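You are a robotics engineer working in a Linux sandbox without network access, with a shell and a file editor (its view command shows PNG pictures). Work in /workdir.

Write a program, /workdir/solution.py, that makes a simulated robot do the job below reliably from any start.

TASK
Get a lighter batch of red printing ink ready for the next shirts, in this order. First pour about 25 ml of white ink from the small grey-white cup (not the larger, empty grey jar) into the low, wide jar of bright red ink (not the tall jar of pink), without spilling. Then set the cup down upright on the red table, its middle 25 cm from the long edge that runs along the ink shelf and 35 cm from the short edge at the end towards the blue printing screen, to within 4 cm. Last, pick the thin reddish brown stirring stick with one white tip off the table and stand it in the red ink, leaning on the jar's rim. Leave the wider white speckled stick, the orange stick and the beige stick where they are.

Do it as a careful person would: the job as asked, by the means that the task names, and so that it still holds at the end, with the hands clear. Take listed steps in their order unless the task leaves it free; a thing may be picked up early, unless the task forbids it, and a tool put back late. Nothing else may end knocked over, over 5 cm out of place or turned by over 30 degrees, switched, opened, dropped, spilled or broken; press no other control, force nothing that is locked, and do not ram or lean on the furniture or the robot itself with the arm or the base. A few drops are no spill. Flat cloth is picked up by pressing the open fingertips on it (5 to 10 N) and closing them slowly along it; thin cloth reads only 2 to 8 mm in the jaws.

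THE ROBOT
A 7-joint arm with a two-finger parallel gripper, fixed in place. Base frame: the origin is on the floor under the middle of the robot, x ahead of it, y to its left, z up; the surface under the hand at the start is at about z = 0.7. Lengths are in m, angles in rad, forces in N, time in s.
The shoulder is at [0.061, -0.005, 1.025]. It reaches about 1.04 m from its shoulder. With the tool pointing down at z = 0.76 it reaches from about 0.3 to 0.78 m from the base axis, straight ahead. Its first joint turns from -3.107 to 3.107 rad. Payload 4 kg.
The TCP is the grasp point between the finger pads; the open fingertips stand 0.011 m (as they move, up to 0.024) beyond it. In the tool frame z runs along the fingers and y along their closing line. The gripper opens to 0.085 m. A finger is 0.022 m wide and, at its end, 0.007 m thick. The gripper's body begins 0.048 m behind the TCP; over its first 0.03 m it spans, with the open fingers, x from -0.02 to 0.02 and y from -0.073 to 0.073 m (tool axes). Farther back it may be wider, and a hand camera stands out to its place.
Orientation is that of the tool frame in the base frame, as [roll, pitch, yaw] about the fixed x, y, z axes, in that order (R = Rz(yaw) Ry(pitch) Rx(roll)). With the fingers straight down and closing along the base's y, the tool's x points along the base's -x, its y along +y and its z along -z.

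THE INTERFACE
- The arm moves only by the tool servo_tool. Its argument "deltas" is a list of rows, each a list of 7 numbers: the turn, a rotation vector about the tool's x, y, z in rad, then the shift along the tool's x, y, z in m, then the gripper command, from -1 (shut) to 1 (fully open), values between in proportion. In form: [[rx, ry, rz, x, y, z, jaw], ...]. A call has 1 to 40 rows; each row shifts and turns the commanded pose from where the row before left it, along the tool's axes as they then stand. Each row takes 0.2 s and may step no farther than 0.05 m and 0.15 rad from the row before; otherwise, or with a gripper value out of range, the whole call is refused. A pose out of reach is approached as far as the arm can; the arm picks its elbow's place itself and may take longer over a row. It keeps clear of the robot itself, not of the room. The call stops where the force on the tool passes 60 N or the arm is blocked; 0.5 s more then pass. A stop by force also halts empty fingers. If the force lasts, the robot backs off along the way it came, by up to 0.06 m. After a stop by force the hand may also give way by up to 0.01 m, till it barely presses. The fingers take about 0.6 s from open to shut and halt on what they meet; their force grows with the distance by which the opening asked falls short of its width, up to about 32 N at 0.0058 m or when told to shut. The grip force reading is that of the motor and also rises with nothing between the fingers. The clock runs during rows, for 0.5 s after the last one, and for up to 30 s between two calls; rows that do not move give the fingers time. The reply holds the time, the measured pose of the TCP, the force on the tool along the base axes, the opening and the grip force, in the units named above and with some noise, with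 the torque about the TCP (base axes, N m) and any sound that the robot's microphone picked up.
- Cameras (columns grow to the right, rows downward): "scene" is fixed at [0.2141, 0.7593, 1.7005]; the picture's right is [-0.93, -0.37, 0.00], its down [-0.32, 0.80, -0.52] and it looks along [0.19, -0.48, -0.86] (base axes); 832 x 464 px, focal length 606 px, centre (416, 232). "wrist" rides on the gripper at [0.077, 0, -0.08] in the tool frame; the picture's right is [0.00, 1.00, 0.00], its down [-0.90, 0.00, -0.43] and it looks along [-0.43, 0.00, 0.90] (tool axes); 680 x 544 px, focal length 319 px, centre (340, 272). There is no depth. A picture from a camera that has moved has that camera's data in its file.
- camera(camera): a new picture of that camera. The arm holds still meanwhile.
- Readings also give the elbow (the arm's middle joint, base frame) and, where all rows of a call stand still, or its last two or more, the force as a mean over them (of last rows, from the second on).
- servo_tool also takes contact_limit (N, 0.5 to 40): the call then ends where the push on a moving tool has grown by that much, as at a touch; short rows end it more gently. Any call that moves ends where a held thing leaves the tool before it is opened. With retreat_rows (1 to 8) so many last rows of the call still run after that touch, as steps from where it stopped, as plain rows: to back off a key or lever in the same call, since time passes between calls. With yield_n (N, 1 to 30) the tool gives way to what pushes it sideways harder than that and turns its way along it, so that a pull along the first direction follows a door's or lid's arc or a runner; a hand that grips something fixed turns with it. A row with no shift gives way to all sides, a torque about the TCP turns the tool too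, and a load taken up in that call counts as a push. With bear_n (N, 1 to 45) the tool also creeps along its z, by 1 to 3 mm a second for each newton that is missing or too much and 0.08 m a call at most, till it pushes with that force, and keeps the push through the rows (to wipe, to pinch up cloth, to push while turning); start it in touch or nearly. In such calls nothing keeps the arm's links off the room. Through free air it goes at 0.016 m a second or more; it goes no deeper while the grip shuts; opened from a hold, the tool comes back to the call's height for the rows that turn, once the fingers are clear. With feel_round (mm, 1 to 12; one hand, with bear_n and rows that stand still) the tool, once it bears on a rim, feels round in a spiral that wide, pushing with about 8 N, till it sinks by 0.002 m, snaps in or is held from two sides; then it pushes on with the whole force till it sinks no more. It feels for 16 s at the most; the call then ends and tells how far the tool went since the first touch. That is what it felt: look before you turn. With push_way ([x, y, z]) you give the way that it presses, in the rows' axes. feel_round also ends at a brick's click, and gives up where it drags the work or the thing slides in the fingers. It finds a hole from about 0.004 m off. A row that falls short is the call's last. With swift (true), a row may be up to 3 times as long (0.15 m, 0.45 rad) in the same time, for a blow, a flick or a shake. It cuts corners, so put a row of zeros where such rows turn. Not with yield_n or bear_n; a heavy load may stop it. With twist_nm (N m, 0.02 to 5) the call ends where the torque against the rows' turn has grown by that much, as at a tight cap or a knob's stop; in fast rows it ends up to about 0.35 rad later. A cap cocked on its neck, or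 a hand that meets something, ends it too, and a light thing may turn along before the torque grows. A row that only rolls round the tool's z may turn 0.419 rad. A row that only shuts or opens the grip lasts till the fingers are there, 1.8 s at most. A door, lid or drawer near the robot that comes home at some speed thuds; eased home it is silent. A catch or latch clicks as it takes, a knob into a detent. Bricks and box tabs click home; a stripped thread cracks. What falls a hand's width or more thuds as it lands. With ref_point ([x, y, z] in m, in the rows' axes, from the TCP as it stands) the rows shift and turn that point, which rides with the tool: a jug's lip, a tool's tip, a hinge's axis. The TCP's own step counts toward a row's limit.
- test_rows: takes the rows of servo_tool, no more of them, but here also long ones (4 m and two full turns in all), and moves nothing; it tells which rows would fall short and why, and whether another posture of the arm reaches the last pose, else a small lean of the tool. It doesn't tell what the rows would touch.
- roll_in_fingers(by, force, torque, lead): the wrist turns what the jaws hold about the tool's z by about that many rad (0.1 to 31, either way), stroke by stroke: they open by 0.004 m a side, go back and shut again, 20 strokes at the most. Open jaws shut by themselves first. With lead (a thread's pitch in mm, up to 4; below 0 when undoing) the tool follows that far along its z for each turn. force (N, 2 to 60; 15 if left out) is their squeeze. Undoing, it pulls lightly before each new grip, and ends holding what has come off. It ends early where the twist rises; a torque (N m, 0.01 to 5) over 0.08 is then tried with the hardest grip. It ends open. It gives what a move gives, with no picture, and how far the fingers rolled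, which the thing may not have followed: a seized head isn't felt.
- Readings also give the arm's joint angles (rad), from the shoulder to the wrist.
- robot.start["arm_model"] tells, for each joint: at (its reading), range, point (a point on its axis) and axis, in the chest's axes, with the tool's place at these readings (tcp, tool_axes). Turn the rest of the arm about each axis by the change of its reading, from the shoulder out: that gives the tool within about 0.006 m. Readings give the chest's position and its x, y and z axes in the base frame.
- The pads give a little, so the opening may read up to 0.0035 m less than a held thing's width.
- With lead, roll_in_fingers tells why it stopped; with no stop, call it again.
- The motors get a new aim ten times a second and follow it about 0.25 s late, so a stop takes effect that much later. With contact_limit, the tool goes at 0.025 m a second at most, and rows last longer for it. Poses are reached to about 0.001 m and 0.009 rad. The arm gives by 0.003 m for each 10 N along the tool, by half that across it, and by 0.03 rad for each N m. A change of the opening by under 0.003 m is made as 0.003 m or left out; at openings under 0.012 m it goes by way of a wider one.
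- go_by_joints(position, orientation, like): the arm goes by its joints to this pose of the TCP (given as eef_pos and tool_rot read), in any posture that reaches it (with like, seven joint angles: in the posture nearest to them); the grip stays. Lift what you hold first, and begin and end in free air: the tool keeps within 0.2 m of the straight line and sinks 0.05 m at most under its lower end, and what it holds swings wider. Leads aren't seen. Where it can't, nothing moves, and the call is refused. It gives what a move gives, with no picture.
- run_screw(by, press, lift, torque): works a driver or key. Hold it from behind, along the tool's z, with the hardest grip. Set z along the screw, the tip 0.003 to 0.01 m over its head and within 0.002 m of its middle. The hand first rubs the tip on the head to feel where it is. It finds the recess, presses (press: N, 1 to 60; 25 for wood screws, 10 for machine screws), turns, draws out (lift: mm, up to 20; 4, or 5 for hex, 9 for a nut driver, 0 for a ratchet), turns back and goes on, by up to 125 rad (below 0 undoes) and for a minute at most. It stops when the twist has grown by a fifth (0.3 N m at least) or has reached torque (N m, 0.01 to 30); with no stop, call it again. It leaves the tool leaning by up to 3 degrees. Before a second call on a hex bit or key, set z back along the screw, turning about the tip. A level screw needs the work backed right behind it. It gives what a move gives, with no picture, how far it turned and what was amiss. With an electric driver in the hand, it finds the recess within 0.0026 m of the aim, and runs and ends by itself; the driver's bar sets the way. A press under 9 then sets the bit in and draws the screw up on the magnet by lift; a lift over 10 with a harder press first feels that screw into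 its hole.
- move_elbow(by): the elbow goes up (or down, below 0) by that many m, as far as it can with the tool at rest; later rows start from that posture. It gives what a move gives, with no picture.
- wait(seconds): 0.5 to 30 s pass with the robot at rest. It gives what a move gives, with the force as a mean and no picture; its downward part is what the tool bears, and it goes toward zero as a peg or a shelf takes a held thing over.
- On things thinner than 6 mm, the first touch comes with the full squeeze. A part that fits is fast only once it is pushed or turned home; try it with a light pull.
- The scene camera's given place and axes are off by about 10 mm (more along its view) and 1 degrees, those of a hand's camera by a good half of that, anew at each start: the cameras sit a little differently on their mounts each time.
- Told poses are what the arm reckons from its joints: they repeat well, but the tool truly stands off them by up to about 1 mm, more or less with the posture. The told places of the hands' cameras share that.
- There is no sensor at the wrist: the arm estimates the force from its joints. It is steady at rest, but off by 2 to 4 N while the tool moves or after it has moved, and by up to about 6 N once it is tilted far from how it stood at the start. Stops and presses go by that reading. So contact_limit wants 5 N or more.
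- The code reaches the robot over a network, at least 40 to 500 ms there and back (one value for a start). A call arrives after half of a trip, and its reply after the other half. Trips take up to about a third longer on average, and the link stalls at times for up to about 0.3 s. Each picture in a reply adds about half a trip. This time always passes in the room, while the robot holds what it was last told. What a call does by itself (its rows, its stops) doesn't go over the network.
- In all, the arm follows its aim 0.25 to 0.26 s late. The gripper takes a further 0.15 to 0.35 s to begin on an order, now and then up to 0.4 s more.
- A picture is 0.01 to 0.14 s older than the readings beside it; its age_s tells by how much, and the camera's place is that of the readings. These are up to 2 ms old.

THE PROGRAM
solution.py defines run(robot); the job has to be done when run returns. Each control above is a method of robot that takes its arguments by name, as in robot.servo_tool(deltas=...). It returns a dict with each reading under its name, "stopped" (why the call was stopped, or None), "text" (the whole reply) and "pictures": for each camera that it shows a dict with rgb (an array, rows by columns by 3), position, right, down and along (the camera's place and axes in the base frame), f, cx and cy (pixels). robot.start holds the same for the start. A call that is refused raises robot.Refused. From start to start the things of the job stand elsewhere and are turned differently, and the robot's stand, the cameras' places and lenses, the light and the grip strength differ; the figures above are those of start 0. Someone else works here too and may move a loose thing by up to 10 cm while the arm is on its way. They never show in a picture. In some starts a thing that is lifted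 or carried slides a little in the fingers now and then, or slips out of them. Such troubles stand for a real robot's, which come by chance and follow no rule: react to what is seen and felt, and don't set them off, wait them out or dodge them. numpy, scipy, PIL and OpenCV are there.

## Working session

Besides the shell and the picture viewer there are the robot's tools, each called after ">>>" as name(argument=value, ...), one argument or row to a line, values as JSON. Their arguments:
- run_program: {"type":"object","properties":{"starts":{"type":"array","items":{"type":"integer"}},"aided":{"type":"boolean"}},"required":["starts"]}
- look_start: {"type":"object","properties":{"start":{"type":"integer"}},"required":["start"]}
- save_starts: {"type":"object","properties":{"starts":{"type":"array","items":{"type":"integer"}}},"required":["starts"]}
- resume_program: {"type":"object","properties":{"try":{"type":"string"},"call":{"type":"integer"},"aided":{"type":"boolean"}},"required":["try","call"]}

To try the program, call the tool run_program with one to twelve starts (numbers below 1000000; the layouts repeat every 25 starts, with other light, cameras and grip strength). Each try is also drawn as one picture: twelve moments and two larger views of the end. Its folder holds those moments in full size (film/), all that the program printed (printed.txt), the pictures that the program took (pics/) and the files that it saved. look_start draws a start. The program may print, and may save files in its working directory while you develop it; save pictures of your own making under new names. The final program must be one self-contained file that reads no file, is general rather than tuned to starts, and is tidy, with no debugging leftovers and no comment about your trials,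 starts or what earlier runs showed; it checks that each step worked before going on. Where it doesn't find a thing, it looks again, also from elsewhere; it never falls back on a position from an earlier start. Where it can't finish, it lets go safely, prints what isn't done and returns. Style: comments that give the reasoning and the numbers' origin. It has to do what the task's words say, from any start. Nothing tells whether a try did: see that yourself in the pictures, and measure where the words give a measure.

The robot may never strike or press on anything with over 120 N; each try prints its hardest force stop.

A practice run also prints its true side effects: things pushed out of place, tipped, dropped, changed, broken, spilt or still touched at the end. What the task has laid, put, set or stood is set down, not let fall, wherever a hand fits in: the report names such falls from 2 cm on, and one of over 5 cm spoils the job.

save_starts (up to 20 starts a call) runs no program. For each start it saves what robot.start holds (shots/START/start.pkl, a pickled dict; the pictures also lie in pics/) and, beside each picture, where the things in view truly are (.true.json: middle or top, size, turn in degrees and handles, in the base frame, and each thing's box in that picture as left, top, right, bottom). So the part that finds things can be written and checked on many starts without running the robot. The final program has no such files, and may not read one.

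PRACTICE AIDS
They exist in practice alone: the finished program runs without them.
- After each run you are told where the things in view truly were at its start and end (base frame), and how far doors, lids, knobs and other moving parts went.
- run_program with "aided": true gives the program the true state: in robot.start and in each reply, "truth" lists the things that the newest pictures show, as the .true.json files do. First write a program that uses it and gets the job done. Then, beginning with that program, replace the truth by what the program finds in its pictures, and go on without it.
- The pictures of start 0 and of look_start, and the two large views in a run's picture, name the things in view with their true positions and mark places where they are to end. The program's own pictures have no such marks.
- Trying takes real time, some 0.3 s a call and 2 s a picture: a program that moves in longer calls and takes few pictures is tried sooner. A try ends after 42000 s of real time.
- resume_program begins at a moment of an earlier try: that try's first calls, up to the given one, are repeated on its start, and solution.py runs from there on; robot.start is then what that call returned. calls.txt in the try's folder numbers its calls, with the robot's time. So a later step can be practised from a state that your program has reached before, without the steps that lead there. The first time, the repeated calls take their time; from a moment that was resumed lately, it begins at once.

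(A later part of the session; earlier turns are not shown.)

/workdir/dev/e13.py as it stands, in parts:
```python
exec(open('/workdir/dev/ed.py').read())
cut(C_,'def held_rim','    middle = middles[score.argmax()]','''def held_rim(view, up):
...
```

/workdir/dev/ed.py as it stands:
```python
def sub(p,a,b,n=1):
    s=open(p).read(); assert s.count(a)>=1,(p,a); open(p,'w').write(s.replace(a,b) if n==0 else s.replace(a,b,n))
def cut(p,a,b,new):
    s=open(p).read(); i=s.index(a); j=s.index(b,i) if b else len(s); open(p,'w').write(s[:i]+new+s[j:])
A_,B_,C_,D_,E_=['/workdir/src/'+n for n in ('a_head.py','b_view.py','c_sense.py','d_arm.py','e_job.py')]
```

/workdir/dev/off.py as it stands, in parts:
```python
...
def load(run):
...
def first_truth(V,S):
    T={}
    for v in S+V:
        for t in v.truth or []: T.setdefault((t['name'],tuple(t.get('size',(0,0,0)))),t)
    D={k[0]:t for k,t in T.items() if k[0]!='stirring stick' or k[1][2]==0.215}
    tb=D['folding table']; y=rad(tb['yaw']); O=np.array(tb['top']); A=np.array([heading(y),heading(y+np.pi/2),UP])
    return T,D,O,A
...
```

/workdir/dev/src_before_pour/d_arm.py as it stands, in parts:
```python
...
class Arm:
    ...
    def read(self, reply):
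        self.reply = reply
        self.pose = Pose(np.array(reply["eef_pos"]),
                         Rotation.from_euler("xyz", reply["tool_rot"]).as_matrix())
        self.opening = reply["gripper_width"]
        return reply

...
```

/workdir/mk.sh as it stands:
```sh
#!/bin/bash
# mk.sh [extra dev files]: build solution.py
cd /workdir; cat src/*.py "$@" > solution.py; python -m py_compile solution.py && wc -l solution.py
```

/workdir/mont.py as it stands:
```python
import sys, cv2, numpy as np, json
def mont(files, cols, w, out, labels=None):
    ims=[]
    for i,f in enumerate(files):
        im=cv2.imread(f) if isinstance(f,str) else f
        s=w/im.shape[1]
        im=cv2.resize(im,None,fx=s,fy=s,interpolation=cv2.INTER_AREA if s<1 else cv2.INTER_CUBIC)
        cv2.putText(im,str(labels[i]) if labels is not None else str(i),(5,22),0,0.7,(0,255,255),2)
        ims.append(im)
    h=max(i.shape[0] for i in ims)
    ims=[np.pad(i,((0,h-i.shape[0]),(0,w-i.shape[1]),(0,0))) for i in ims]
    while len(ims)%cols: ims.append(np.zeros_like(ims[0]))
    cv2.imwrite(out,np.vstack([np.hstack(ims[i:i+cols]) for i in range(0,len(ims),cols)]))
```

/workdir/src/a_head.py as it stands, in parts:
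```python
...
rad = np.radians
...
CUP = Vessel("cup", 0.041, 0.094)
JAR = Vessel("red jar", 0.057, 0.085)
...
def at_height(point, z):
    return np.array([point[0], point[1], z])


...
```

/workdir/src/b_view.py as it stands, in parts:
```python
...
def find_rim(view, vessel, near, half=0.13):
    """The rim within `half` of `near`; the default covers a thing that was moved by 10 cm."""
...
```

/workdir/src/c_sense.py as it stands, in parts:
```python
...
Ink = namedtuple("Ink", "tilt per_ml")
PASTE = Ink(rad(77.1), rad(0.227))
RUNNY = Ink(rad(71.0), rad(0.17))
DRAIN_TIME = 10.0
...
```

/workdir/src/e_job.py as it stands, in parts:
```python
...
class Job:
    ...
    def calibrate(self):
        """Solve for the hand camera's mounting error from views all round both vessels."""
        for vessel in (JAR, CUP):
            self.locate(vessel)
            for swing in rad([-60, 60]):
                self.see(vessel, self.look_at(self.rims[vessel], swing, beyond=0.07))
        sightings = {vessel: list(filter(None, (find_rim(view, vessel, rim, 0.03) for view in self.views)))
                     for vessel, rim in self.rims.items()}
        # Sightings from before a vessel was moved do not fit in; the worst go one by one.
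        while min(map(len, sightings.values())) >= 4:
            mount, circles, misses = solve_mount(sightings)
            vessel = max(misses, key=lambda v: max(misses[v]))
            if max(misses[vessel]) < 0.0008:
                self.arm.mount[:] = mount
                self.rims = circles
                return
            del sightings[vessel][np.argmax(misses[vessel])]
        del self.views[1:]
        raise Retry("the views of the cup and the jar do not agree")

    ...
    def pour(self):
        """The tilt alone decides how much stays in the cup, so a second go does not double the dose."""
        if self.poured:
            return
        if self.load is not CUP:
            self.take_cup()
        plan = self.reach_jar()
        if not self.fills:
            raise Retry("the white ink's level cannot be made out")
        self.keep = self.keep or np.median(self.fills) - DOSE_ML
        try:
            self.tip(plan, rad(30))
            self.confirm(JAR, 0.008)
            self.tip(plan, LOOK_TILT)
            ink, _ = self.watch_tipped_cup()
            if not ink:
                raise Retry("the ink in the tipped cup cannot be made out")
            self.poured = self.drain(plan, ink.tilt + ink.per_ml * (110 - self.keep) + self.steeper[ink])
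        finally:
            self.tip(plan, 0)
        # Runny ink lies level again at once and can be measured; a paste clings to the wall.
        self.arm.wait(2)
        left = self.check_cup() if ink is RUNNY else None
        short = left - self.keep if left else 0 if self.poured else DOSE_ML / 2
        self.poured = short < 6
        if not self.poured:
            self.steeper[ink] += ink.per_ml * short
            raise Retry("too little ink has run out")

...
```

>>> run_program(
  starts=[53,54,75,76,77,80,81,82,84,85,86,87],
  aided=true,
)

```text
start 53: the program ran to its end; ended at 476 s after 184 calls; force stops 0; side effects: none; picture: runs/020_start53/film.png
truly, at the start (base frame, m): white mixing cup middle [0.348, -0.009, 0.747], turned -161.0 degrees; red ink jar middle [0.506, -0.102, 0.743], turned -138.0 degrees; folding table top [0.47, -0.15, 0.7], turned -90.0 degrees; stirring stick middle [0.362, -0.36, 0.702], turned -90.0 degrees; red jar top [0.506, -0.102, 0.704], turned -138.0 degrees; stirring stick middle [0.758, -0.093, 0.811], turned 134.0 degrees; pink jar middle [0.72, 0.006, 0.778], turned -90.0 degrees; green jar middle [0.747, -0.103, 0.78], turned -90.0 degrees; empty grey jar middle [0.643, 0.215, 0.766], turned -90.0 degrees; blue jar middle [0.788, -0.205, 0.778], turned -90.0 degrees; sponge middle [0.322, 0.135, 0.718]; paper sheet middle [0.335, 0.122, 0.7], its own corners [[0.215, 0.129, 0.7], [0.304, 0.006, 0.7], [0.455, 0.115, 0.7], [0.366, 0.238, 0.7]], 100% lying open; stirring stick middle [0.74, -0.306, 0.757], turned -131.0 degrees
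truly, at the end (base frame, m): white mixing cup middle [0.348, -0.009, 0.747], turned -161.0 degrees; red ink jar middle [0.506, -0.102, 0.743], turned -138.0 degrees; folding table top [0.47, -0.15, 0.7], turned -90.0 degrees; stirring stick middle [0.362, -0.36, 0.702], turned -90.0 degrees; red jar top [0.506, -0.102, 0.704], turned -138.0 degrees; sponge middle [0.322, 0.135, 0.718]; paper sheet middle [0.335, 0.122, 0.7], its own corners [[0.215, 0.129, 0.7], [0.304, 0.006, 0.7], [0.455, 0.115, 0.7], [0.366, 0.238, 0.7]], 100% lying open; open mixing tub middle [0.39, 0.325, 0.748], turned -90.0 degrees; empty grey jar middle [0.643, 0.215, 0.766], turned -90.0 degrees; pink jar middle [0.72, 0.006, 0.778], turned -90.0 degrees
Setback: the views of the cup and the jar do not agree.
Setback: the views of the cup and the jar do not agree.
Setback: the views of the cup and the jar do not agree.
Setback: the views of the cup and the jar do not agree.
Setback: the views of the cup and the jar do not agree.
Setback: the views of the cup and the jar do not agree.
Setback: the views of the cup and the jar do not agree.
Setback: the views of the cup and the jar do not agree.
Traceback (most recent call last):
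  File "solution.py", line 1420, in run
    try: _run(rec)
         ~~~~^^^^^
  File "solution.py", line 1438, in _run
    job = Job(robot); job.attempt(job.survey); job.attempt(job.pour)
                      ~~~~~~~~~~~^^^^^^^^^^^^
  File "solution.py", line 1331, in attempt
    raise GiveUp(reason)
<run_path>.GiveUp: the views of the cup and the jar do not agree
end at 475.7 calls 185 low elbow 1.2991

start 54: the program ran to its end; ended at 181 s after 107 calls; force stops 0; side effects: spilled 26 ml or g; white cup is still touched; something was spilt; picture: runs/020_start54/film.png
truly, at the start (base frame, m): white mixing cup middle [0.565, 0.543, 0.747], turned 36.0 degrees; red ink jar middle [0.68, 0.412, 0.743], turned 73.0 degrees; folding table top [0.615, 0.333, 0.7], turned -45.0 degrees; stirring stick middle [0.688, 0.108, 0.702], turned -45.0 degrees
truly, at the end (base frame, m): white mixing cup middle [0.653, 0.448, 0.85], turned 66.0 degrees; red ink jar middle [0.68, 0.412, 0.743], turned 73.0 degrees; folding table top [0.615, 0.333, 0.7], turned -45.0 degrees; stirring stick middle [0.688, 0.108, 0.702], turned -45.0 degrees; stirring stick middle [0.778, 0.577, 0.811], turned 179.0 degrees; green jar middle [0.778, 0.562, 0.78], turned -45.0 degrees; pink jar middle [0.681, 0.62, 0.778], turned -45.0 degrees; blue jar middle [0.879, 0.519, 0.778], turned -45.0 degrees; stirring stick middle [0.916, 0.413, 0.757], turned -86.0 degrees; empty grey jar middle [0.479, 0.713, 0.766], turned -45.0 degrees; yellow mixing cup middle [0.959, 0.417, 0.729], turned -45.0 degrees; paper sheet middle [0.327, 0.429, 0.7], its own corners [[0.238, 0.349, 0.7], [0.388, 0.326, 0.7], [0.417, 0.509, 0.7], [0.267, 0.533, 0.7]], 100% lying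 open; sponge middle [0.309, 0.429, 0.718]; oil pouch middle [0.951, 0.198, 0.802], turned -45.0 degrees
Setback: the arm did not get there (stopped in row 10: the held thing left the tool; the commanded pose is now the measured one).
Setback: the cup has slid too far down in the fingers to be tipped.
keep 113.8 [140.  139.9 138.8 138.8 139.4 138.8 138.6] aim 70.3 tilt 70.2 true 70 dt 12.0
after 114.86084879353872
end at 180.5 calls 103 low elbow 1.2239

start 75: the program ran to its end; ended at 112 s after 56 calls; force stops 0; side effects: spilled 24 ml or g; white cup is still touched; something was spilt; picture: runs/020_start75/film.png
truly, at the start (base frame, m): white mixing cup middle [0.32, 0.492, 0.747], turned 142.0 degrees; red ink jar middle [0.452, 0.381, 0.743], turned 81.0 degrees; folding table top [0.474, 0.262, 0.7], turned -45.0 degrees; stirring stick middle [0.546, 0.037, 0.702], turned -45.0 degrees; red jar top [0.452, 0.381, 0.704], turned 81.0 degrees; sponge middle [0.168, 0.359, 0.718]; paper sheet middle [0.186, 0.359, 0.7], its own corners [[0.096, 0.279, 0.7], [0.246, 0.255, 0.7], [0.275, 0.439, 0.7], [0.125, 0.462, 0.7]], 100% lying open; open mixing tub middle [0.081, 0.541, 0.748], turned -45.0 degrees; empty grey jar middle [0.338, 0.642, 0.766], turned -45.0 degrees; flat stick middle [-0.003, 0.517, 0.702], turned 46.0 degrees
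truly, at the end (base frame, m): white mixing cup middle [0.489, 0.356, 0.852], turned 105.0 degrees; red ink jar middle [0.452, 0.381, 0.743], turned 81.0 degrees; stirring stick middle [0.546, 0.037, 0.702], turned -45.0 degrees; red jar top [0.452, 0.381, 0.704], turned 81.0 degrees; stirring stick middle [0.637, 0.507, 0.811], turned 179.0 degrees; pink jar middle [0.54, 0.549, 0.778], turned -45.0 degrees; green jar middle [0.636, 0.491, 0.78], turned -45.0 degrees; blue jar middle [0.737, 0.448, 0.778], turned -45.0 degrees; stirring stick middle [0.775, 0.342, 0.757], turned -86.0 degrees; paper sheet middle [0.186, 0.359, 0.7], its own corners [[0.096, 0.279, 0.7], [0.246, 0.255, 0.7], [0.275, 0.439, 0.7], [0.125, 0.462, 0.7]], 100% lying open; sponge middle [0.168, 0.359, 0.718]; yellow mixing cup middle [0.818, 0.346, 0.729], turned -45.0 degrees; oil pouch middle [0.809, 0.127, 0.802], turned -45.0 degrees
keep 125.2 [150.1 150.2 150.5] aim 73.7 tilt 73.7 true 74 dt 12.3
after None
end at 111.6 calls 55 low elbow 1.1359

start 76: the program ran to its end; ended at 119 s after 57 calls; force stops 0; side effects: spilled 27 ml or g; white cup is still touched; something was spilt; picture: runs/020_start76/film.png
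truly, at the start (base frame, m): white mixing cup middle [0.342, 0.516, 0.747], turned -41.0 degrees; red ink jar middle [0.418, 0.387, 0.743], turned -141.0 degrees; folding table top [0.403, 0.333, 0.7], turned -45.0 degrees; stirring stick middle [0.475, 0.108, 0.702], turned -45.0 degrees; red jar top [0.418, 0.387, 0.704], turned -141.0 degrees; oil pouch middle [0.739, 0.198, 0.802], turned -45.0 degrees; stirring stick middle [0.704, 0.413, 0.757], turned -86.0 degrees; stirring stick middle [0.566, 0.577, 0.811], turned 179.0 degrees; green jar middle [0.565, 0.562, 0.78], turned -45.0 degrees; blue jar middle [0.667, 0.519, 0.778], turned -45.0 degrees; pink jar middle [0.469, 0.62, 0.778], turned -45.0 degrees; yellow mixing cup middle [0.747, 0.417, 0.729], turned -45.0 degrees
truly, at the end (base frame, m): white mixing cup middle [0.455, 0.363, 0.85], turned -55.0 degrees; red ink jar middle [0.418, 0.387, 0.743], turned -141.0 degrees; stirring stick middle [0.475, 0.108, 0.702], turned -45.0 degrees; stirring stick middle [0.566, 0.577, 0.811], turned 179.0 degrees; green jar middle [0.565, 0.562, 0.78], turned -45.0 degrees; pink jar middle [0.469, 0.62, 0.778], turned -45.0 degrees; stirring stick middle [0.704, 0.413, 0.757], turned -86.0 degrees; blue jar middle [0.667, 0.519, 0.778], turned -45.0 degrees; yellow mixing cup middle [0.747, 0.417, 0.729], turned -45.0 degrees; oil pouch middle [0.739, 0.198, 0.802], turned -45.0 degrees; paper sheet middle [0.115, 0.429, 0.7], its own corners [[0.026, 0.349, 0.7], [0.176, 0.326, 0.7], [0.205, 0.509, 0.7], [0.055, 0.533, 0.7]], 100% lying open; sponge middle [0.097, 0.429, 0.718]; empty grey jar middle [0.267, 0.713, 0.766], turned -45.0 degrees; orange jar middle [0.88, 0.326, 0.763], turned -45.0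 degrees
keep 114.6 [140.  139.5 139.6] aim 70.2 tilt 69.8 true 70 dt 12.6
after 116.64002917702611
end at 118.0 calls 56 low elbow 1.197

start 77: the program ran to its end; ended at 115 s after 56 calls; force stops 0; side effects: spilled 27 ml or g; white cup is still touched; something was spilt; picture: runs/020_start77/film.png
truly, at the start (base frame, m): white mixing cup middle [0.414, 0.419, 0.747], turned 52.0 degrees; red ink jar middle [0.624, 0.405, 0.743], turned -70.0 degrees; folding table top [0.58, 0.297, 0.7], turned -45.0 degrees; stirring stick middle [0.652, 0.073, 0.702], turned -45.0 degrees
truly, at the end (base frame, m): white mixing cup middle [0.652, 0.37, 0.85], turned 20.0 degrees; red ink jar middle [0.624, 0.405, 0.743], turned -70.0 degrees; folding table top [0.58, 0.297, 0.7], turned -45.0 degrees; stirring stick middle [0.652, 0.073, 0.702], turned -45.0 degrees; stirring stick middle [0.743, 0.542, 0.811], turned 179.0 degrees; green jar middle [0.742, 0.526, 0.78], turned -45.0 degrees; pink jar middle [0.646, 0.584, 0.778], turned -45.0 degrees; blue jar middle [0.843, 0.483, 0.778], turned -45.0 degrees; stirring stick middle [0.881, 0.378, 0.757], turned -86.0 degrees; yellow mixing cup middle [0.924, 0.382, 0.729], turned -45.0 degrees; oil pouch middle [0.915, 0.163, 0.802], turned -45.0 degrees; empty grey jar middle [0.444, 0.678, 0.766], turned -45.0 degrees; paper sheet middle [0.292, 0.394, 0.7], its own corners [[0.202, 0.314, 0.7], [0.352, 0.29, 0.7], [0.381, 0.474, 0.7], [0.231, 0.498, 0.7]], 100% lying open; sponge middle [0.274, 0.394, 0.718]; orange jar middle [1.057, 0.291, 0.763], turned -45.0 degrees
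keep 102.4 [127.4 127.8 127.2] aim 78.8 tilt 78.9 true 79 dt 12.9
after None
end at 114.3 calls 55 low elbow 1.1689

start 80: the program ran to its end; ended at 119 s after 56 calls; force stops 0; side effects: spilled 25 ml or g; white cup is still touched; something was spilt; picture: runs/020_start80/film.png
truly, at the start (base frame, m): white mixing cup middle [0.268, 0.329, 0.747], turned -146.0 degrees; red ink jar middle [0.447, 0.422, 0.743], turned 35.0 degrees; folding table top [0.403, 0.333, 0.7], turned -45.0 degrees; stirring stick middle [0.475, 0.108, 0.702], turned -45.0 degrees; red jar top [0.447, 0.422, 0.704], turned 35.0 degrees; oil pouch middle [0.739, 0.198, 0.802], turned -45.0 degrees
truly, at the end (base frame, m): white mixing cup middle [0.485, 0.399, 0.85], turned -134.0 degrees; red ink jar middle [0.447, 0.422, 0.743], turned 35.0 degrees; folding table top [0.403, 0.333, 0.7], turned -45.0 degrees; stirring stick middle [0.475, 0.108, 0.702], turned -45.0 degrees; stirring stick middle [0.566, 0.577, 0.811], turned 179.0 degrees; green jar middle [0.565, 0.562, 0.78], turned -45.0 degrees; blue jar middle [0.667, 0.519, 0.778], turned -45.0 degrees; pink jar middle [0.469, 0.62, 0.778], turned -45.0 degrees; stirring stick middle [0.704, 0.413, 0.757], turned -86.0 degrees; yellow mixing cup middle [0.747, 0.417, 0.729], turned -45.0 degrees; oil pouch middle [0.739, 0.198, 0.802], turned -45.0 degrees; empty grey jar middle [0.267, 0.713, 0.766], turned -45.0 degrees; paper sheet middle [0.115, 0.429, 0.7], its own corners [[0.026, 0.349, 0.7], [0.176, 0.326, 0.7], [0.205, 0.509, 0.7], [0.055, 0.533, 0.7]], 100% lying open; orange jar middle [0.88, 0.326, 0.763], turned -45.0 degrees; sponge middle [0.097, 0.429, 0.718]
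keep 92.6 [117.5 117.6 117.8] aim 81.0 tilt 81.0 true 81 dt 12.8
after None
end at 118.6 calls 55 low elbow 1.087

start 81: the program ran to its end; ended at 122 s after 56 calls; force stops 0; side effects: spilled 27 ml or g; white cup is still touched; something was spilt; picture: runs/020_start81/film.png
truly, at the start (base frame, m): white mixing cup middle [0.592, 0.132, 0.747], turned -8.0 degrees; red ink jar middle [0.498, -0.067, 0.743], turned 147.0 degrees; folding table top [0.47, -0.1, 0.7], turned -90.0 degrees; stirring stick middle [0.362, -0.31, 0.702], turned -90.0 degrees; red jar top [0.498, -0.067, 0.704], turned 147.0 degrees
truly, at the end (base frame, m): white mixing cup middle [0.489, -0.111, 0.85], turned -72.0 degrees; red ink jar middle [0.498, -0.067, 0.743], turned 147.0 degrees; folding table top [0.47, -0.1, 0.7], turned -90.0 degrees; stirring stick middle [0.362, -0.31, 0.702], turned -90.0 degrees; green jar middle [0.747, -0.053, 0.78], turned -90.0 degrees; stirring stick middle [0.758, -0.043, 0.811], turned 134.0 degrees; pink jar middle [0.72, 0.056, 0.778], turned -90.0 degrees; stirring stick middle [0.74, -0.256, 0.757], turned -131.0 degrees; blue jar middle [0.788, -0.155, 0.778], turned -90.0 degrees; oil pouch middle [0.612, -0.433, 0.802], turned -90.0 degrees; paper sheet middle [0.335, 0.172, 0.7], its own corners [[0.215, 0.179, 0.7], [0.304, 0.056, 0.7], [0.455, 0.165, 0.7], [0.366, 0.288, 0.7]], 100% lying open; yellow mixing cup middle [0.773, -0.284, 0.729], turned -90.0 degrees; sponge middle [0.322, 0.185, 0.718]; empty grey jar middle [0.643, 0.265, 0.766], turned -90.0 degrees
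truly, parts that move: sprayer trigger turns from 0 (shut) to 20 (open) degrees: -0 at the start, -0 to -0 on the way, -0 at the end
keep 90.2 [115.3 115.2 113.9] aim 81.6 tilt 81.7 true 82 dt 13.0
after None
end at 121.9 calls 55 low elbow 1.2459

start 82: the program ran to its end; ended at 111 s after 56 calls; force stops 0; side effects: spilled 27 ml or g; white cup is still touched; something was spilt; picture: runs/020_start82/film.png
truly, at the start (base frame, m): white mixing cup middle [0.345, 0.389, 0.747], turned 46.0 degrees; red ink jar middle [0.524, 0.346, 0.743], turned 64.0 degrees; folding table top [0.474, 0.262, 0.7], turned -45.0 degrees; stirring stick middle [0.546, 0.037, 0.702], turned -45.0 degrees; red jar top [0.524, 0.346, 0.704], turned 64.0 degrees
truly, at the end (base frame, m): white mixing cup middle [0.557, 0.318, 0.848], turned 51.0 degrees; red ink jar middle [0.524, 0.346, 0.743], turned 64.0 degrees; folding table top [0.474, 0.262, 0.7], turned -45.0 degrees; stirring stick middle [0.546, 0.037, 0.702], turned -45.0 degrees; red jar top [0.524, 0.346, 0.704], turned 64.0 degrees; stirring stick middle [0.637, 0.507, 0.811], turned 179.0 degrees; green jar middle [0.636, 0.491, 0.78], turned -45.0 degrees; blue jar middle [0.737, 0.448, 0.778], turned -45.0 degrees; stirring stick middle [0.775, 0.342, 0.757], turned -86.0 degrees; pink jar middle [0.54, 0.549, 0.778], turned -45.0 degrees; yellow mixing cup middle [0.818, 0.346, 0.729], turned -45.0 degrees; oil pouch middle [0.809, 0.127, 0.802], turned -45.0 degrees; empty grey jar middle [0.338, 0.642, 0.766], turned -45.0 degrees; paper sheet middle [0.186, 0.359, 0.7], its own corners [[0.096, 0.279, 0.7], [0.246, 0.255, 0.7], [0.275, 0.439, 0.7], [0.125, 0.462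, 0.7]], 100% lying open; orange jar middle [0.951, 0.256, 0.763], turned -45.0 degrees; sponge middle [0.168, 0.359, 0.718]
keep 96.0 [120.9 121.  121.4] aim 80.3 tilt 80.5 true 80 dt 12.7
after None
end at 110.8 calls 55 low elbow 1.1409

start 84: the program ran to its end; ended at 118 s after 57 calls; force stops 0; side effects: spilled 25 ml or g; white cup is still touched; something was spilt; picture: runs/020_start84/film.png
truly, at the start (base frame, m): white mixing cup middle [0.346, 0.564, 0.747], turned -133.0 degrees; red ink jar middle [0.423, 0.457, 0.743], turned -147.0 degrees; folding table top [0.368, 0.368, 0.7], turned -45.0 degrees; stirring stick middle [0.44, 0.143, 0.702], turned -45.0 degrees; red jar top [0.423, 0.457, 0.704], turned -147.0 degrees; sponge middle [0.061, 0.465, 0.718]; paper sheet middle [0.08, 0.465, 0.7], its own corners [[-0.01, 0.385, 0.7], [0.14, 0.361, 0.7], [0.169, 0.545, 0.7], [0.019, 0.568, 0.7]], 100% lying open; pink jar middle [0.434, 0.655, 0.778], turned -45.0 degrees; stirring stick middle [0.531, 0.613, 0.811], turned 179.0 degrees; green jar middle [0.53, 0.597, 0.78], turned -45.0 degrees
truly, at the end (base frame, m): white mixing cup middle [0.463, 0.436, 0.848], turned -125.0 degrees; red ink jar middle [0.423, 0.457, 0.743], turned -147.0 degrees; folding table top [0.368, 0.368, 0.7], turned -45.0 degrees; stirring stick middle [0.44, 0.143, 0.702], turned -45.0 degrees; stirring stick middle [0.531, 0.612, 0.811], turned 179.0 degrees; green jar middle [0.53, 0.597, 0.78], turned -45.0 degrees; blue jar middle [0.631, 0.554, 0.778], turned -45.0 degrees; stirring stick middle [0.669, 0.448, 0.757], turned -86.0 degrees; pink jar middle [0.434, 0.655, 0.778], turned -45.0 degrees; yellow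 mixing cup middle [0.712, 0.452, 0.729], turned -45.0 degrees; oil pouch middle [0.703, 0.233, 0.802], turned -45.0 degrees; empty grey jar middle [0.232, 0.748, 0.766], turned -45.0 degrees; orange jar middle [0.845, 0.362, 0.763], turned -45.0 degrees; paper sheet middle [0.08, 0.465, 0.7], its own corners [[-0.01, 0.385, 0.7], [0.14, 0.361, 0.7], [0.169, 0.545, 0.7], [0.019, 0.568, 0.7]], 100% lying open; sponge middle [0.061, 0.465, 0.718]
keep 98.7 [123.4 123.7 124. ] aim 79.7 tilt 79.3 true 79 dt 13.2
after None
end at 117.8 calls 55 low elbow 1.142

start 85: the program ran to its end; ended at 123 s after 57 calls; force stops 0; side effects: spilled 28 ml or g; white cup is still touched; something was spilt; picture: runs/020_start85/film.png
truly, at the start (base frame, m): white mixing cup middle [0.286, 0.52, 0.747], turned 152.0 degrees; red ink jar middle [0.462, 0.384, 0.743], turned -10.0 degrees; folding table top [0.474, 0.262, 0.7], turned -45.0 degrees; stirring stick middle [0.546, 0.037, 0.702], turned -45.0 degrees
truly, at the end (base frame, m): white mixing cup middle [0.496, 0.359, 0.851], turned 101.0 degrees; red ink jar middle [0.462, 0.384, 0.743], turned -10.0 degrees; folding table top [0.474, 0.262, 0.7], turned -45.0 degrees; stirring stick middle [0.546, 0.037, 0.702], turned -45.0 degrees; stirring stick middle [0.637, 0.506, 0.811], turned 179.0 degrees; green jar middle [0.636, 0.491, 0.78], turned -45.0 degrees; pink jar middle [0.54, 0.549, 0.778], turned -45.0 degrees; blue jar middle [0.738, 0.448, 0.778], turned -45.0 degrees; stirring stick middle [0.775, 0.342, 0.757], turned -86.0 degrees; empty grey jar middle [0.338, 0.642, 0.766], turned -45.0 degrees; paper sheet middle [0.186, 0.359, 0.7], its own corners [[0.096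, 0.279, 0.7], [0.246, 0.255, 0.7], [0.276, 0.438, 0.7], [0.125, 0.462, 0.7]], 100% lying open; yellow mixing cup middle [0.818, 0.346, 0.729], turned -45.0 degrees; sponge middle [0.168, 0.358, 0.718]; oil pouch middle [0.809, 0.127, 0.802], turned -45.0 degrees
truly, parts that move: sprayer trigger turns from 0 (shut) to 20 (open) degrees: -0 at the start, -0 to -0 on the way, -0 at the end
keep 107.5 [132.5 132.3 133. ] aim 77.7 tilt 77.6 true 78 dt 13.2
after None
end at 122.2 calls 55 low elbow 1.1141

start 86: the program ran to its end; ended at 118 s after 57 calls; force stops 0; side effects: spilled 26 ml or g; white cup is still touched; something was spilt; picture: runs/020_start86/film.png
truly, at the start (base frame, m): white mixing cup middle [0.322, 0.401, 0.747], turned -42.0 degrees; red ink jar middle [0.551, 0.419, 0.743], turned -83.0 degrees; folding table top [0.474, 0.332, 0.7], turned -45.0 degrees; stirring stick middle [0.546, 0.108, 0.702], turned -45.0 degrees; sponge middle [0.168, 0.429, 0.718]; paper sheet middle [0.186, 0.429, 0.7], its own corners [[0.096, 0.349, 0.7], [0.246, 0.325, 0.7], [0.276, 0.509, 0.7], [0.125, 0.533, 0.7]], 100% lying open
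truly, at the end (base frame, m): white mixing cup middle [0.586, 0.392, 0.85], turned -46.0 degrees; red ink jar middle [0.551, 0.419, 0.743], turned -83.0 degrees; folding table top [0.474, 0.332, 0.7], turned -45.0 degrees; stirring stick middle [0.546, 0.108, 0.702], turned -45.0 degrees; stirring stick middle [0.637, 0.577, 0.811], turned 179.0 degrees; green jar middle [0.636, 0.561, 0.78], turned -45.0 degrees; stirring stick middle [0.775, 0.413, 0.757], turned -86.0 degrees; blue jar middle [0.738, 0.518, 0.778], turned -45.0 degrees; pink jar middle [0.54, 0.619, 0.778], turned -45.0 degrees; yellow mixing cup middle [0.818, 0.416, 0.729], turned -45.0 degrees; oil pouch middle [0.809, 0.197, 0.802], turned -45.0 degrees; orange jar middle [0.951, 0.326, 0.763], turned -45.0 degrees; empty grey jar middle [0.338, 0.713, 0.766], turned -45.0 degrees; paper sheet middle [0.186, 0.429, 0.7], its own corners [[0.096, 0.349, 0.7], [0.246, 0.325, 0.7], [0.276, 0.509, 0.7], [0.125, 0.533, 0.7]], 100% lying open; sponge middle [0.168, 0.429, 0.718]
keep 111.8 [137.  136.8 136.5] aim 70.7 tilt 70.7 true 70 dt 12.9
after 116.3250164160599
end at 117.2 calls 56 low elbow 1.1781

start 87: the program ran to its end; ended at 112 s after 56 calls; force stops 0; side effects: spilled 24 ml or g; white cup is still touched; something was spilt; picture: runs/020_start87/film.png
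truly, at the start (base frame, m): white mixing cup middle [0.309, 0.576, 0.747], turned 134.0 degrees; red ink jar middle [0.457, 0.451, 0.743], turned 24.0 degrees; folding table top [0.403, 0.403, 0.7], turned -45.0 degrees; stirring stick middle [0.475, 0.179, 0.702], turned -45.0 degrees; red jar top [0.457, 0.451, 0.704], turned 24.0 degrees
truly, at the end (base frame, m): white mixing cup middle [0.498, 0.43, 0.847], turned 90.0 degrees; red ink jar middle [0.457, 0.451, 0.743], turned 24.0 degrees; folding table top [0.403, 0.403, 0.7], turned -45.0 degrees; stirring stick middle [0.475, 0.179, 0.702], turned -45.0 degrees; stirring stick middle [0.566, 0.648, 0.811], turned 179.0 degrees; green jar middle [0.565, 0.632, 0.78], turned -45.0 degrees; stirring stick middle [0.704, 0.484, 0.757], turned -86.0 degrees; blue jar middle [0.667, 0.589, 0.778], turned -45.0 degrees; pink jar middle [0.469, 0.69, 0.778], turned -45.0 degrees; yellow mixing cup middle [0.747, 0.487, 0.729], turned -45.0 degrees; oil pouch middle [0.739, 0.269, 0.802], turned -45.0 degrees; orange jar middle [0.88, 0.397, 0.763], turned -45.0 degrees; paper sheet middle [0.115, 0.5, 0.7], its own corners [[0.025, 0.42, 0.7], [0.176, 0.396, 0.7], [0.205, 0.58, 0.7], [0.055, 0.604, 0.7]], 100% lying open; sponge middle [0.097, 0.5, 0.718]; empty grey jar middle [0.267, 0.784, 0.766], turned -45.0 degrees
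keep 103.8 [127.9 128.8 129.5] aim 78.5 tilt 78.4 true 78 dt 12.6
after None
end at 111.8 calls 55 low elbow 1.0509
```

```bash
cd /workdir; head -12 runs/020_start53/trace.txt; grep -v -E "see:|search" runs/020_start54/trace.txt | cut -c1-170| head -30; cat > t56.py <<'E'
exec(open('dev/off.py').read())
from mont import mont
V,S,m=load('020_start53'); T,D,O,A=first_truth(V,S)
V=V[:10]
for ves,n in ((CUP,'white mixing cup'),(JAR,'red ink jar')):
    c=at_height(D[n]['centre'],0.7+ves.height)
    print([(i,None if r is None else len(r.pixels)) for i,r in enumerate(find_rim(v,ves,c,0.03) for v in V)])
mont([cv2.cvtColor(v.rgb.astype(np.uint8),cv2.COLOR_RGB2BGR) for v in V[4:10]],3,600,'v/a.png',range(4,10))
E
python t56.py
```

```text
[13.6] search: ('cup', True, [-3.4, 2.5, 0.0])
[13.6] search: ('red jar', True, [-2.5, 5.4, 0.0])
[18.5] see: ('red jar', 11.2, [-10.8, -2.2, 0.0])
[23.8] see: ('red jar', 11.5, [-7.5, 8.8, 0.0])
[33.2] see: ('red jar', 18.7, [-3.3, -9.3, 0.0])
[37.9] see: ('cup', 9.4, [-10.1, -4.1, 0.0])
[44.5] see: ('cup', 11.6, [-8.2, 7.3, 0.0])
[55.1] see: ('cup', 18.8, [-1.1, -10.1, 0.0])
[72.7] search: ('cup', True, [-4.3, 2.6, 0.0])
[72.7] search: ('red jar', True, [-1.0, 4.2, 0.0])
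[77.4] see: ('red jar', 11.6, [-10.9, -1.9, 0.0])
[82.7] see: ('red jar', 11.2, [-7.5, 8.8, 0.0])
[45.6] calibrate: ('mount', [-5.3, 2.8, -8.9], [0.6, -0.54, -0.27], [-1.3, -1.1, 0.5], [-1.7, -1.5, -0.0])
[50.4] find_spot: ('uv', [119.3, 136.8], 'half', [590.9, 306.6])
[66.3] choose: ('take the cup', [44], 'az', 44, 'room', 47.2, 'stretch', 0.0)
[78.9] check_cup: ('hold', [-1.2, -0.1, -19.9], 'ml', np.float64(140.0), 'w', 0.0791, 43.1, ([-1.9, -1.3, -0.3], 0))
[81.7] stop in attempt/pour/take_cup/move: stopped in row 10: the held thing left the tool; the command [0.5637, 0.5424, 0.8689]
[93.9] choose: ('take the cup', [45], 'az', 45, 'room', 49.5, 'stretch', 0.0)
[106.6] check_cup: ('hold', [-0.2, 0.1, -20.0], 'ml', np.float64(139.9), 'w', 0.078, 43.3, ([-1.5, -2.1, -0.4], 0))
[109.6] check_cup: ('hold', [-0.4, -0.0, -20.1], 'ml', np.float64(138.8), 'w', 0.078, 43.5, ([-1.2, -1.6, -0.6], 1))
[109.6] choose: ('pour', [81, 45], 'az', 34, 'room', 17.6, 'stretch', 0.0)
[114.1] check_cup: ('hold', [1.4, -0.7, -13.8], 'ml', np.float64(138.8), 'w', 0.0772, 41.4, ([-1.0, -1.4, -0.1], 3))
[122.6] stop in pour/reach_jar/put_back/feel: stopped in row 12: the force on the tool changed by as much  [0.5616, 0.5509, 0.7799]
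[137.9] choose: ('take the cup', [44], 'az', 44, 'room', 49.2, 'stretch', 0.0)
[150.5] check_cup: ('hold', [-0.6, 0.2, -20.4], 'ml', np.float64(139.4), 'w', 0.0772, 43.5, ([-1.5, -1.2, -0.1], 0))
[153.6] check_cup: ('hold', [-0.4, -0.2, -20.1], 'ml', np.float64(138.8), 'w', 0.0772, 44.1, ([-1.8, -1.7, -0.2], 0))
[153.6] choose: ('pour', [81, 45], 'az', 34, 'room', 17.6, 'stretch', 0.0)
[158.2] check_cup: ('hold', [-0.2, -0.7, -16.6], 'ml', np.float64(138.6), 'w', 0.0772, 43.7, ([-1.5, -1.3, -0.2], 1))
[163.1] watch_tipped_cup: ('runny', 'tilt', 54.97, 'true', 55, [0.2, -0.5, -17.6], 0.0772)
[164.5] watch_tipped_cup: ('runny', 'tilt', 69.0, 'true', 69, [0.4, -0.1, -17.1], 0.0772)
[165.9] watch_tipped_cup: ('runny', 'tilt', 70.21, 'true', 70, [0.3, -0.3, -17.6], 0.0772)
[167.4] watch_tipped_cup: ('runny', 'tilt', 70.28, 'true', 70, [0.3, -0.3, -17.2], 0.0772)
[175.1] drain: (True, 'aim', 70.35, 'keep', np.float64(113.8))
[180.5] check_cup: ('hold', [-0.3, -0.6, -16.7], 'ml', np.float64(114.8), 'w', 0.0772, 42.9, ([-0.9, -0.8, -0.8], 1))
[180.5] check_cup: ('hold', [-0.3, -0.6, -16.7], 'ml', np.float64(114.9), 'w', 0.0772, 42.9, ([-0.9, -0.8, -0.8], 1))
[(0, None), (1, None), (2, None), (3, None), (4, None), (5, None), (6, None), (7, 109), (8, 83), (9, 79)]
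[(0, 95), (1, None), (2, 120), (3, None), (4, 120), (5, 100), (6, 95), (7, 78), (8, 82), (9, None)]
```

View /workdir/v/a.png

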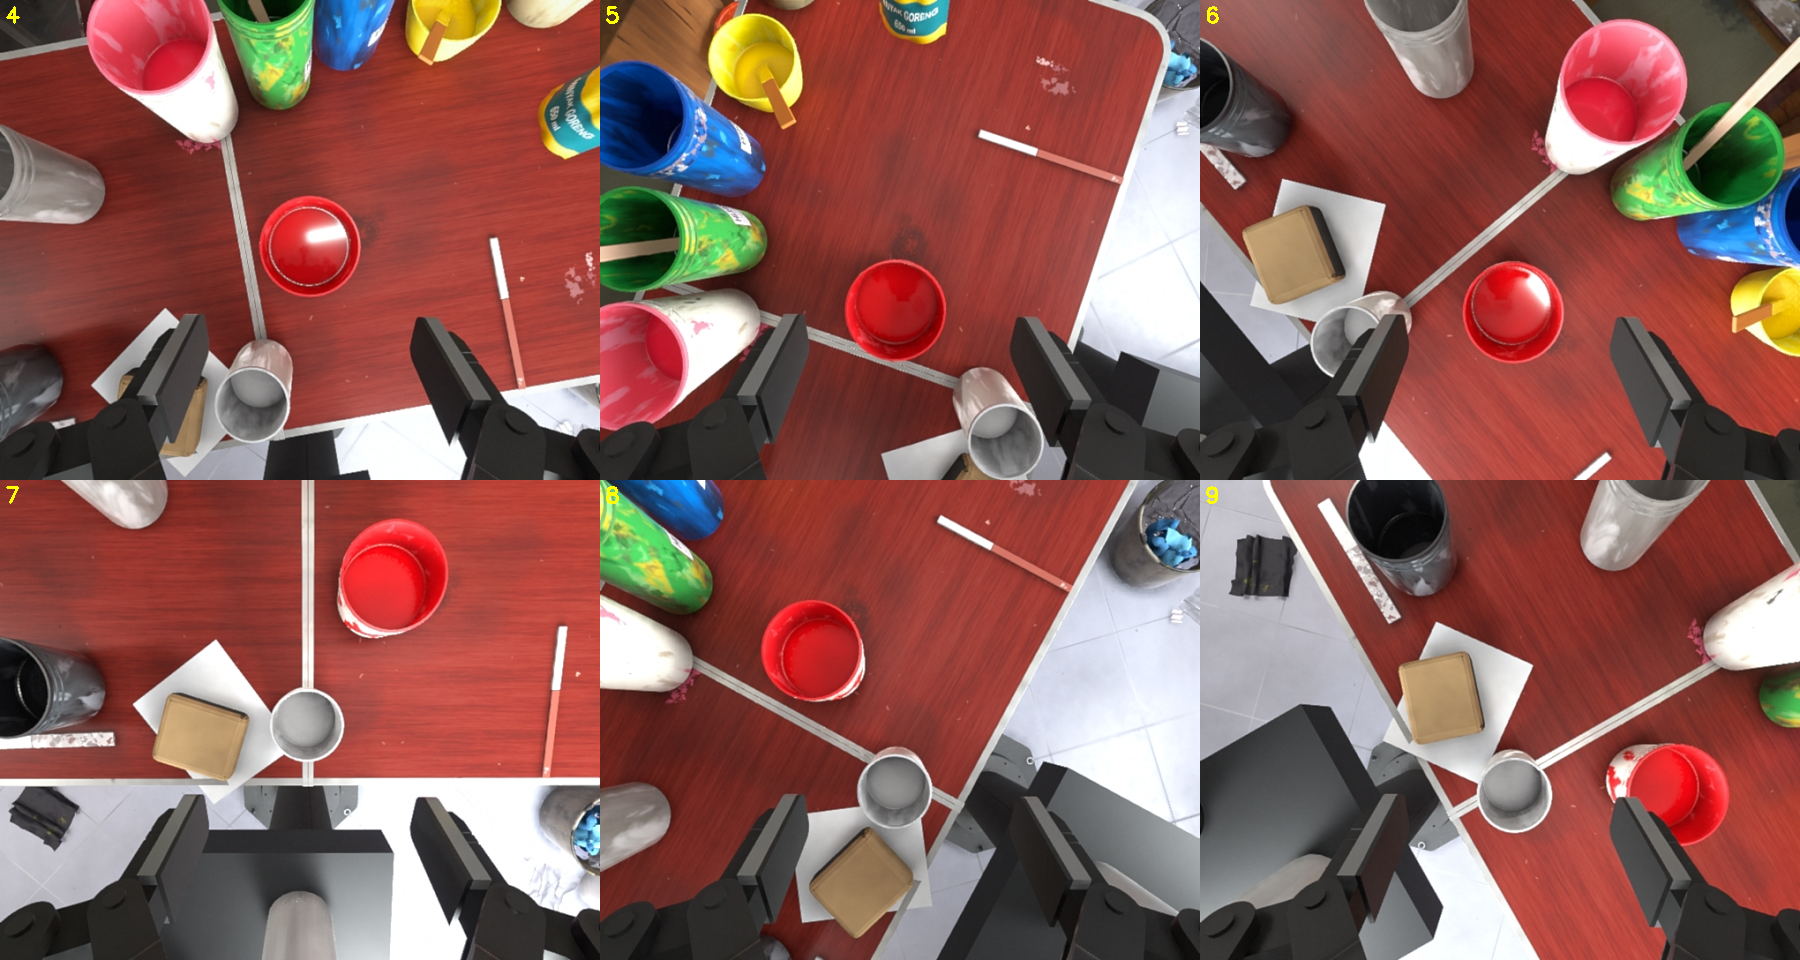

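```bash
cd /workdir; python - <<'E'
exec(open('dev/ed.py').read())
sub(E_,"for swing in rad([-60, 60]):\n                self.see","for swing in rad([-60, 0, 60]):\n                self.see")
sub(E_,"sightings.values())) >= 4:","sightings.values())) >= 3:")
sub(C_,"Ink(rad(77.1), rad(0.227))","Ink(rad(76.9), rad(0.227))")
sub(C_,"Ink(rad(71.0), rad(0.17))","Ink(rad(70.8), rad(0.17))")
sub(E_,"""        # Runny ink lies level again at once and can be measured; a paste clings to the wall.
""","""        # Runny ink lies level again at once, and can be measured to about 5 ml; a paste clings
        # to the wall.
""")
sub(E_,"self.poured = short < 6","self.poured = short < 8")
sub(E_,"self.steeper[ink] += ink.per_ml * short","self.steeper[ink] += ink.per_ml * (short - 3)")
E
./mk.sh dev/wrap.py
```

```text
1424 solution.py
```

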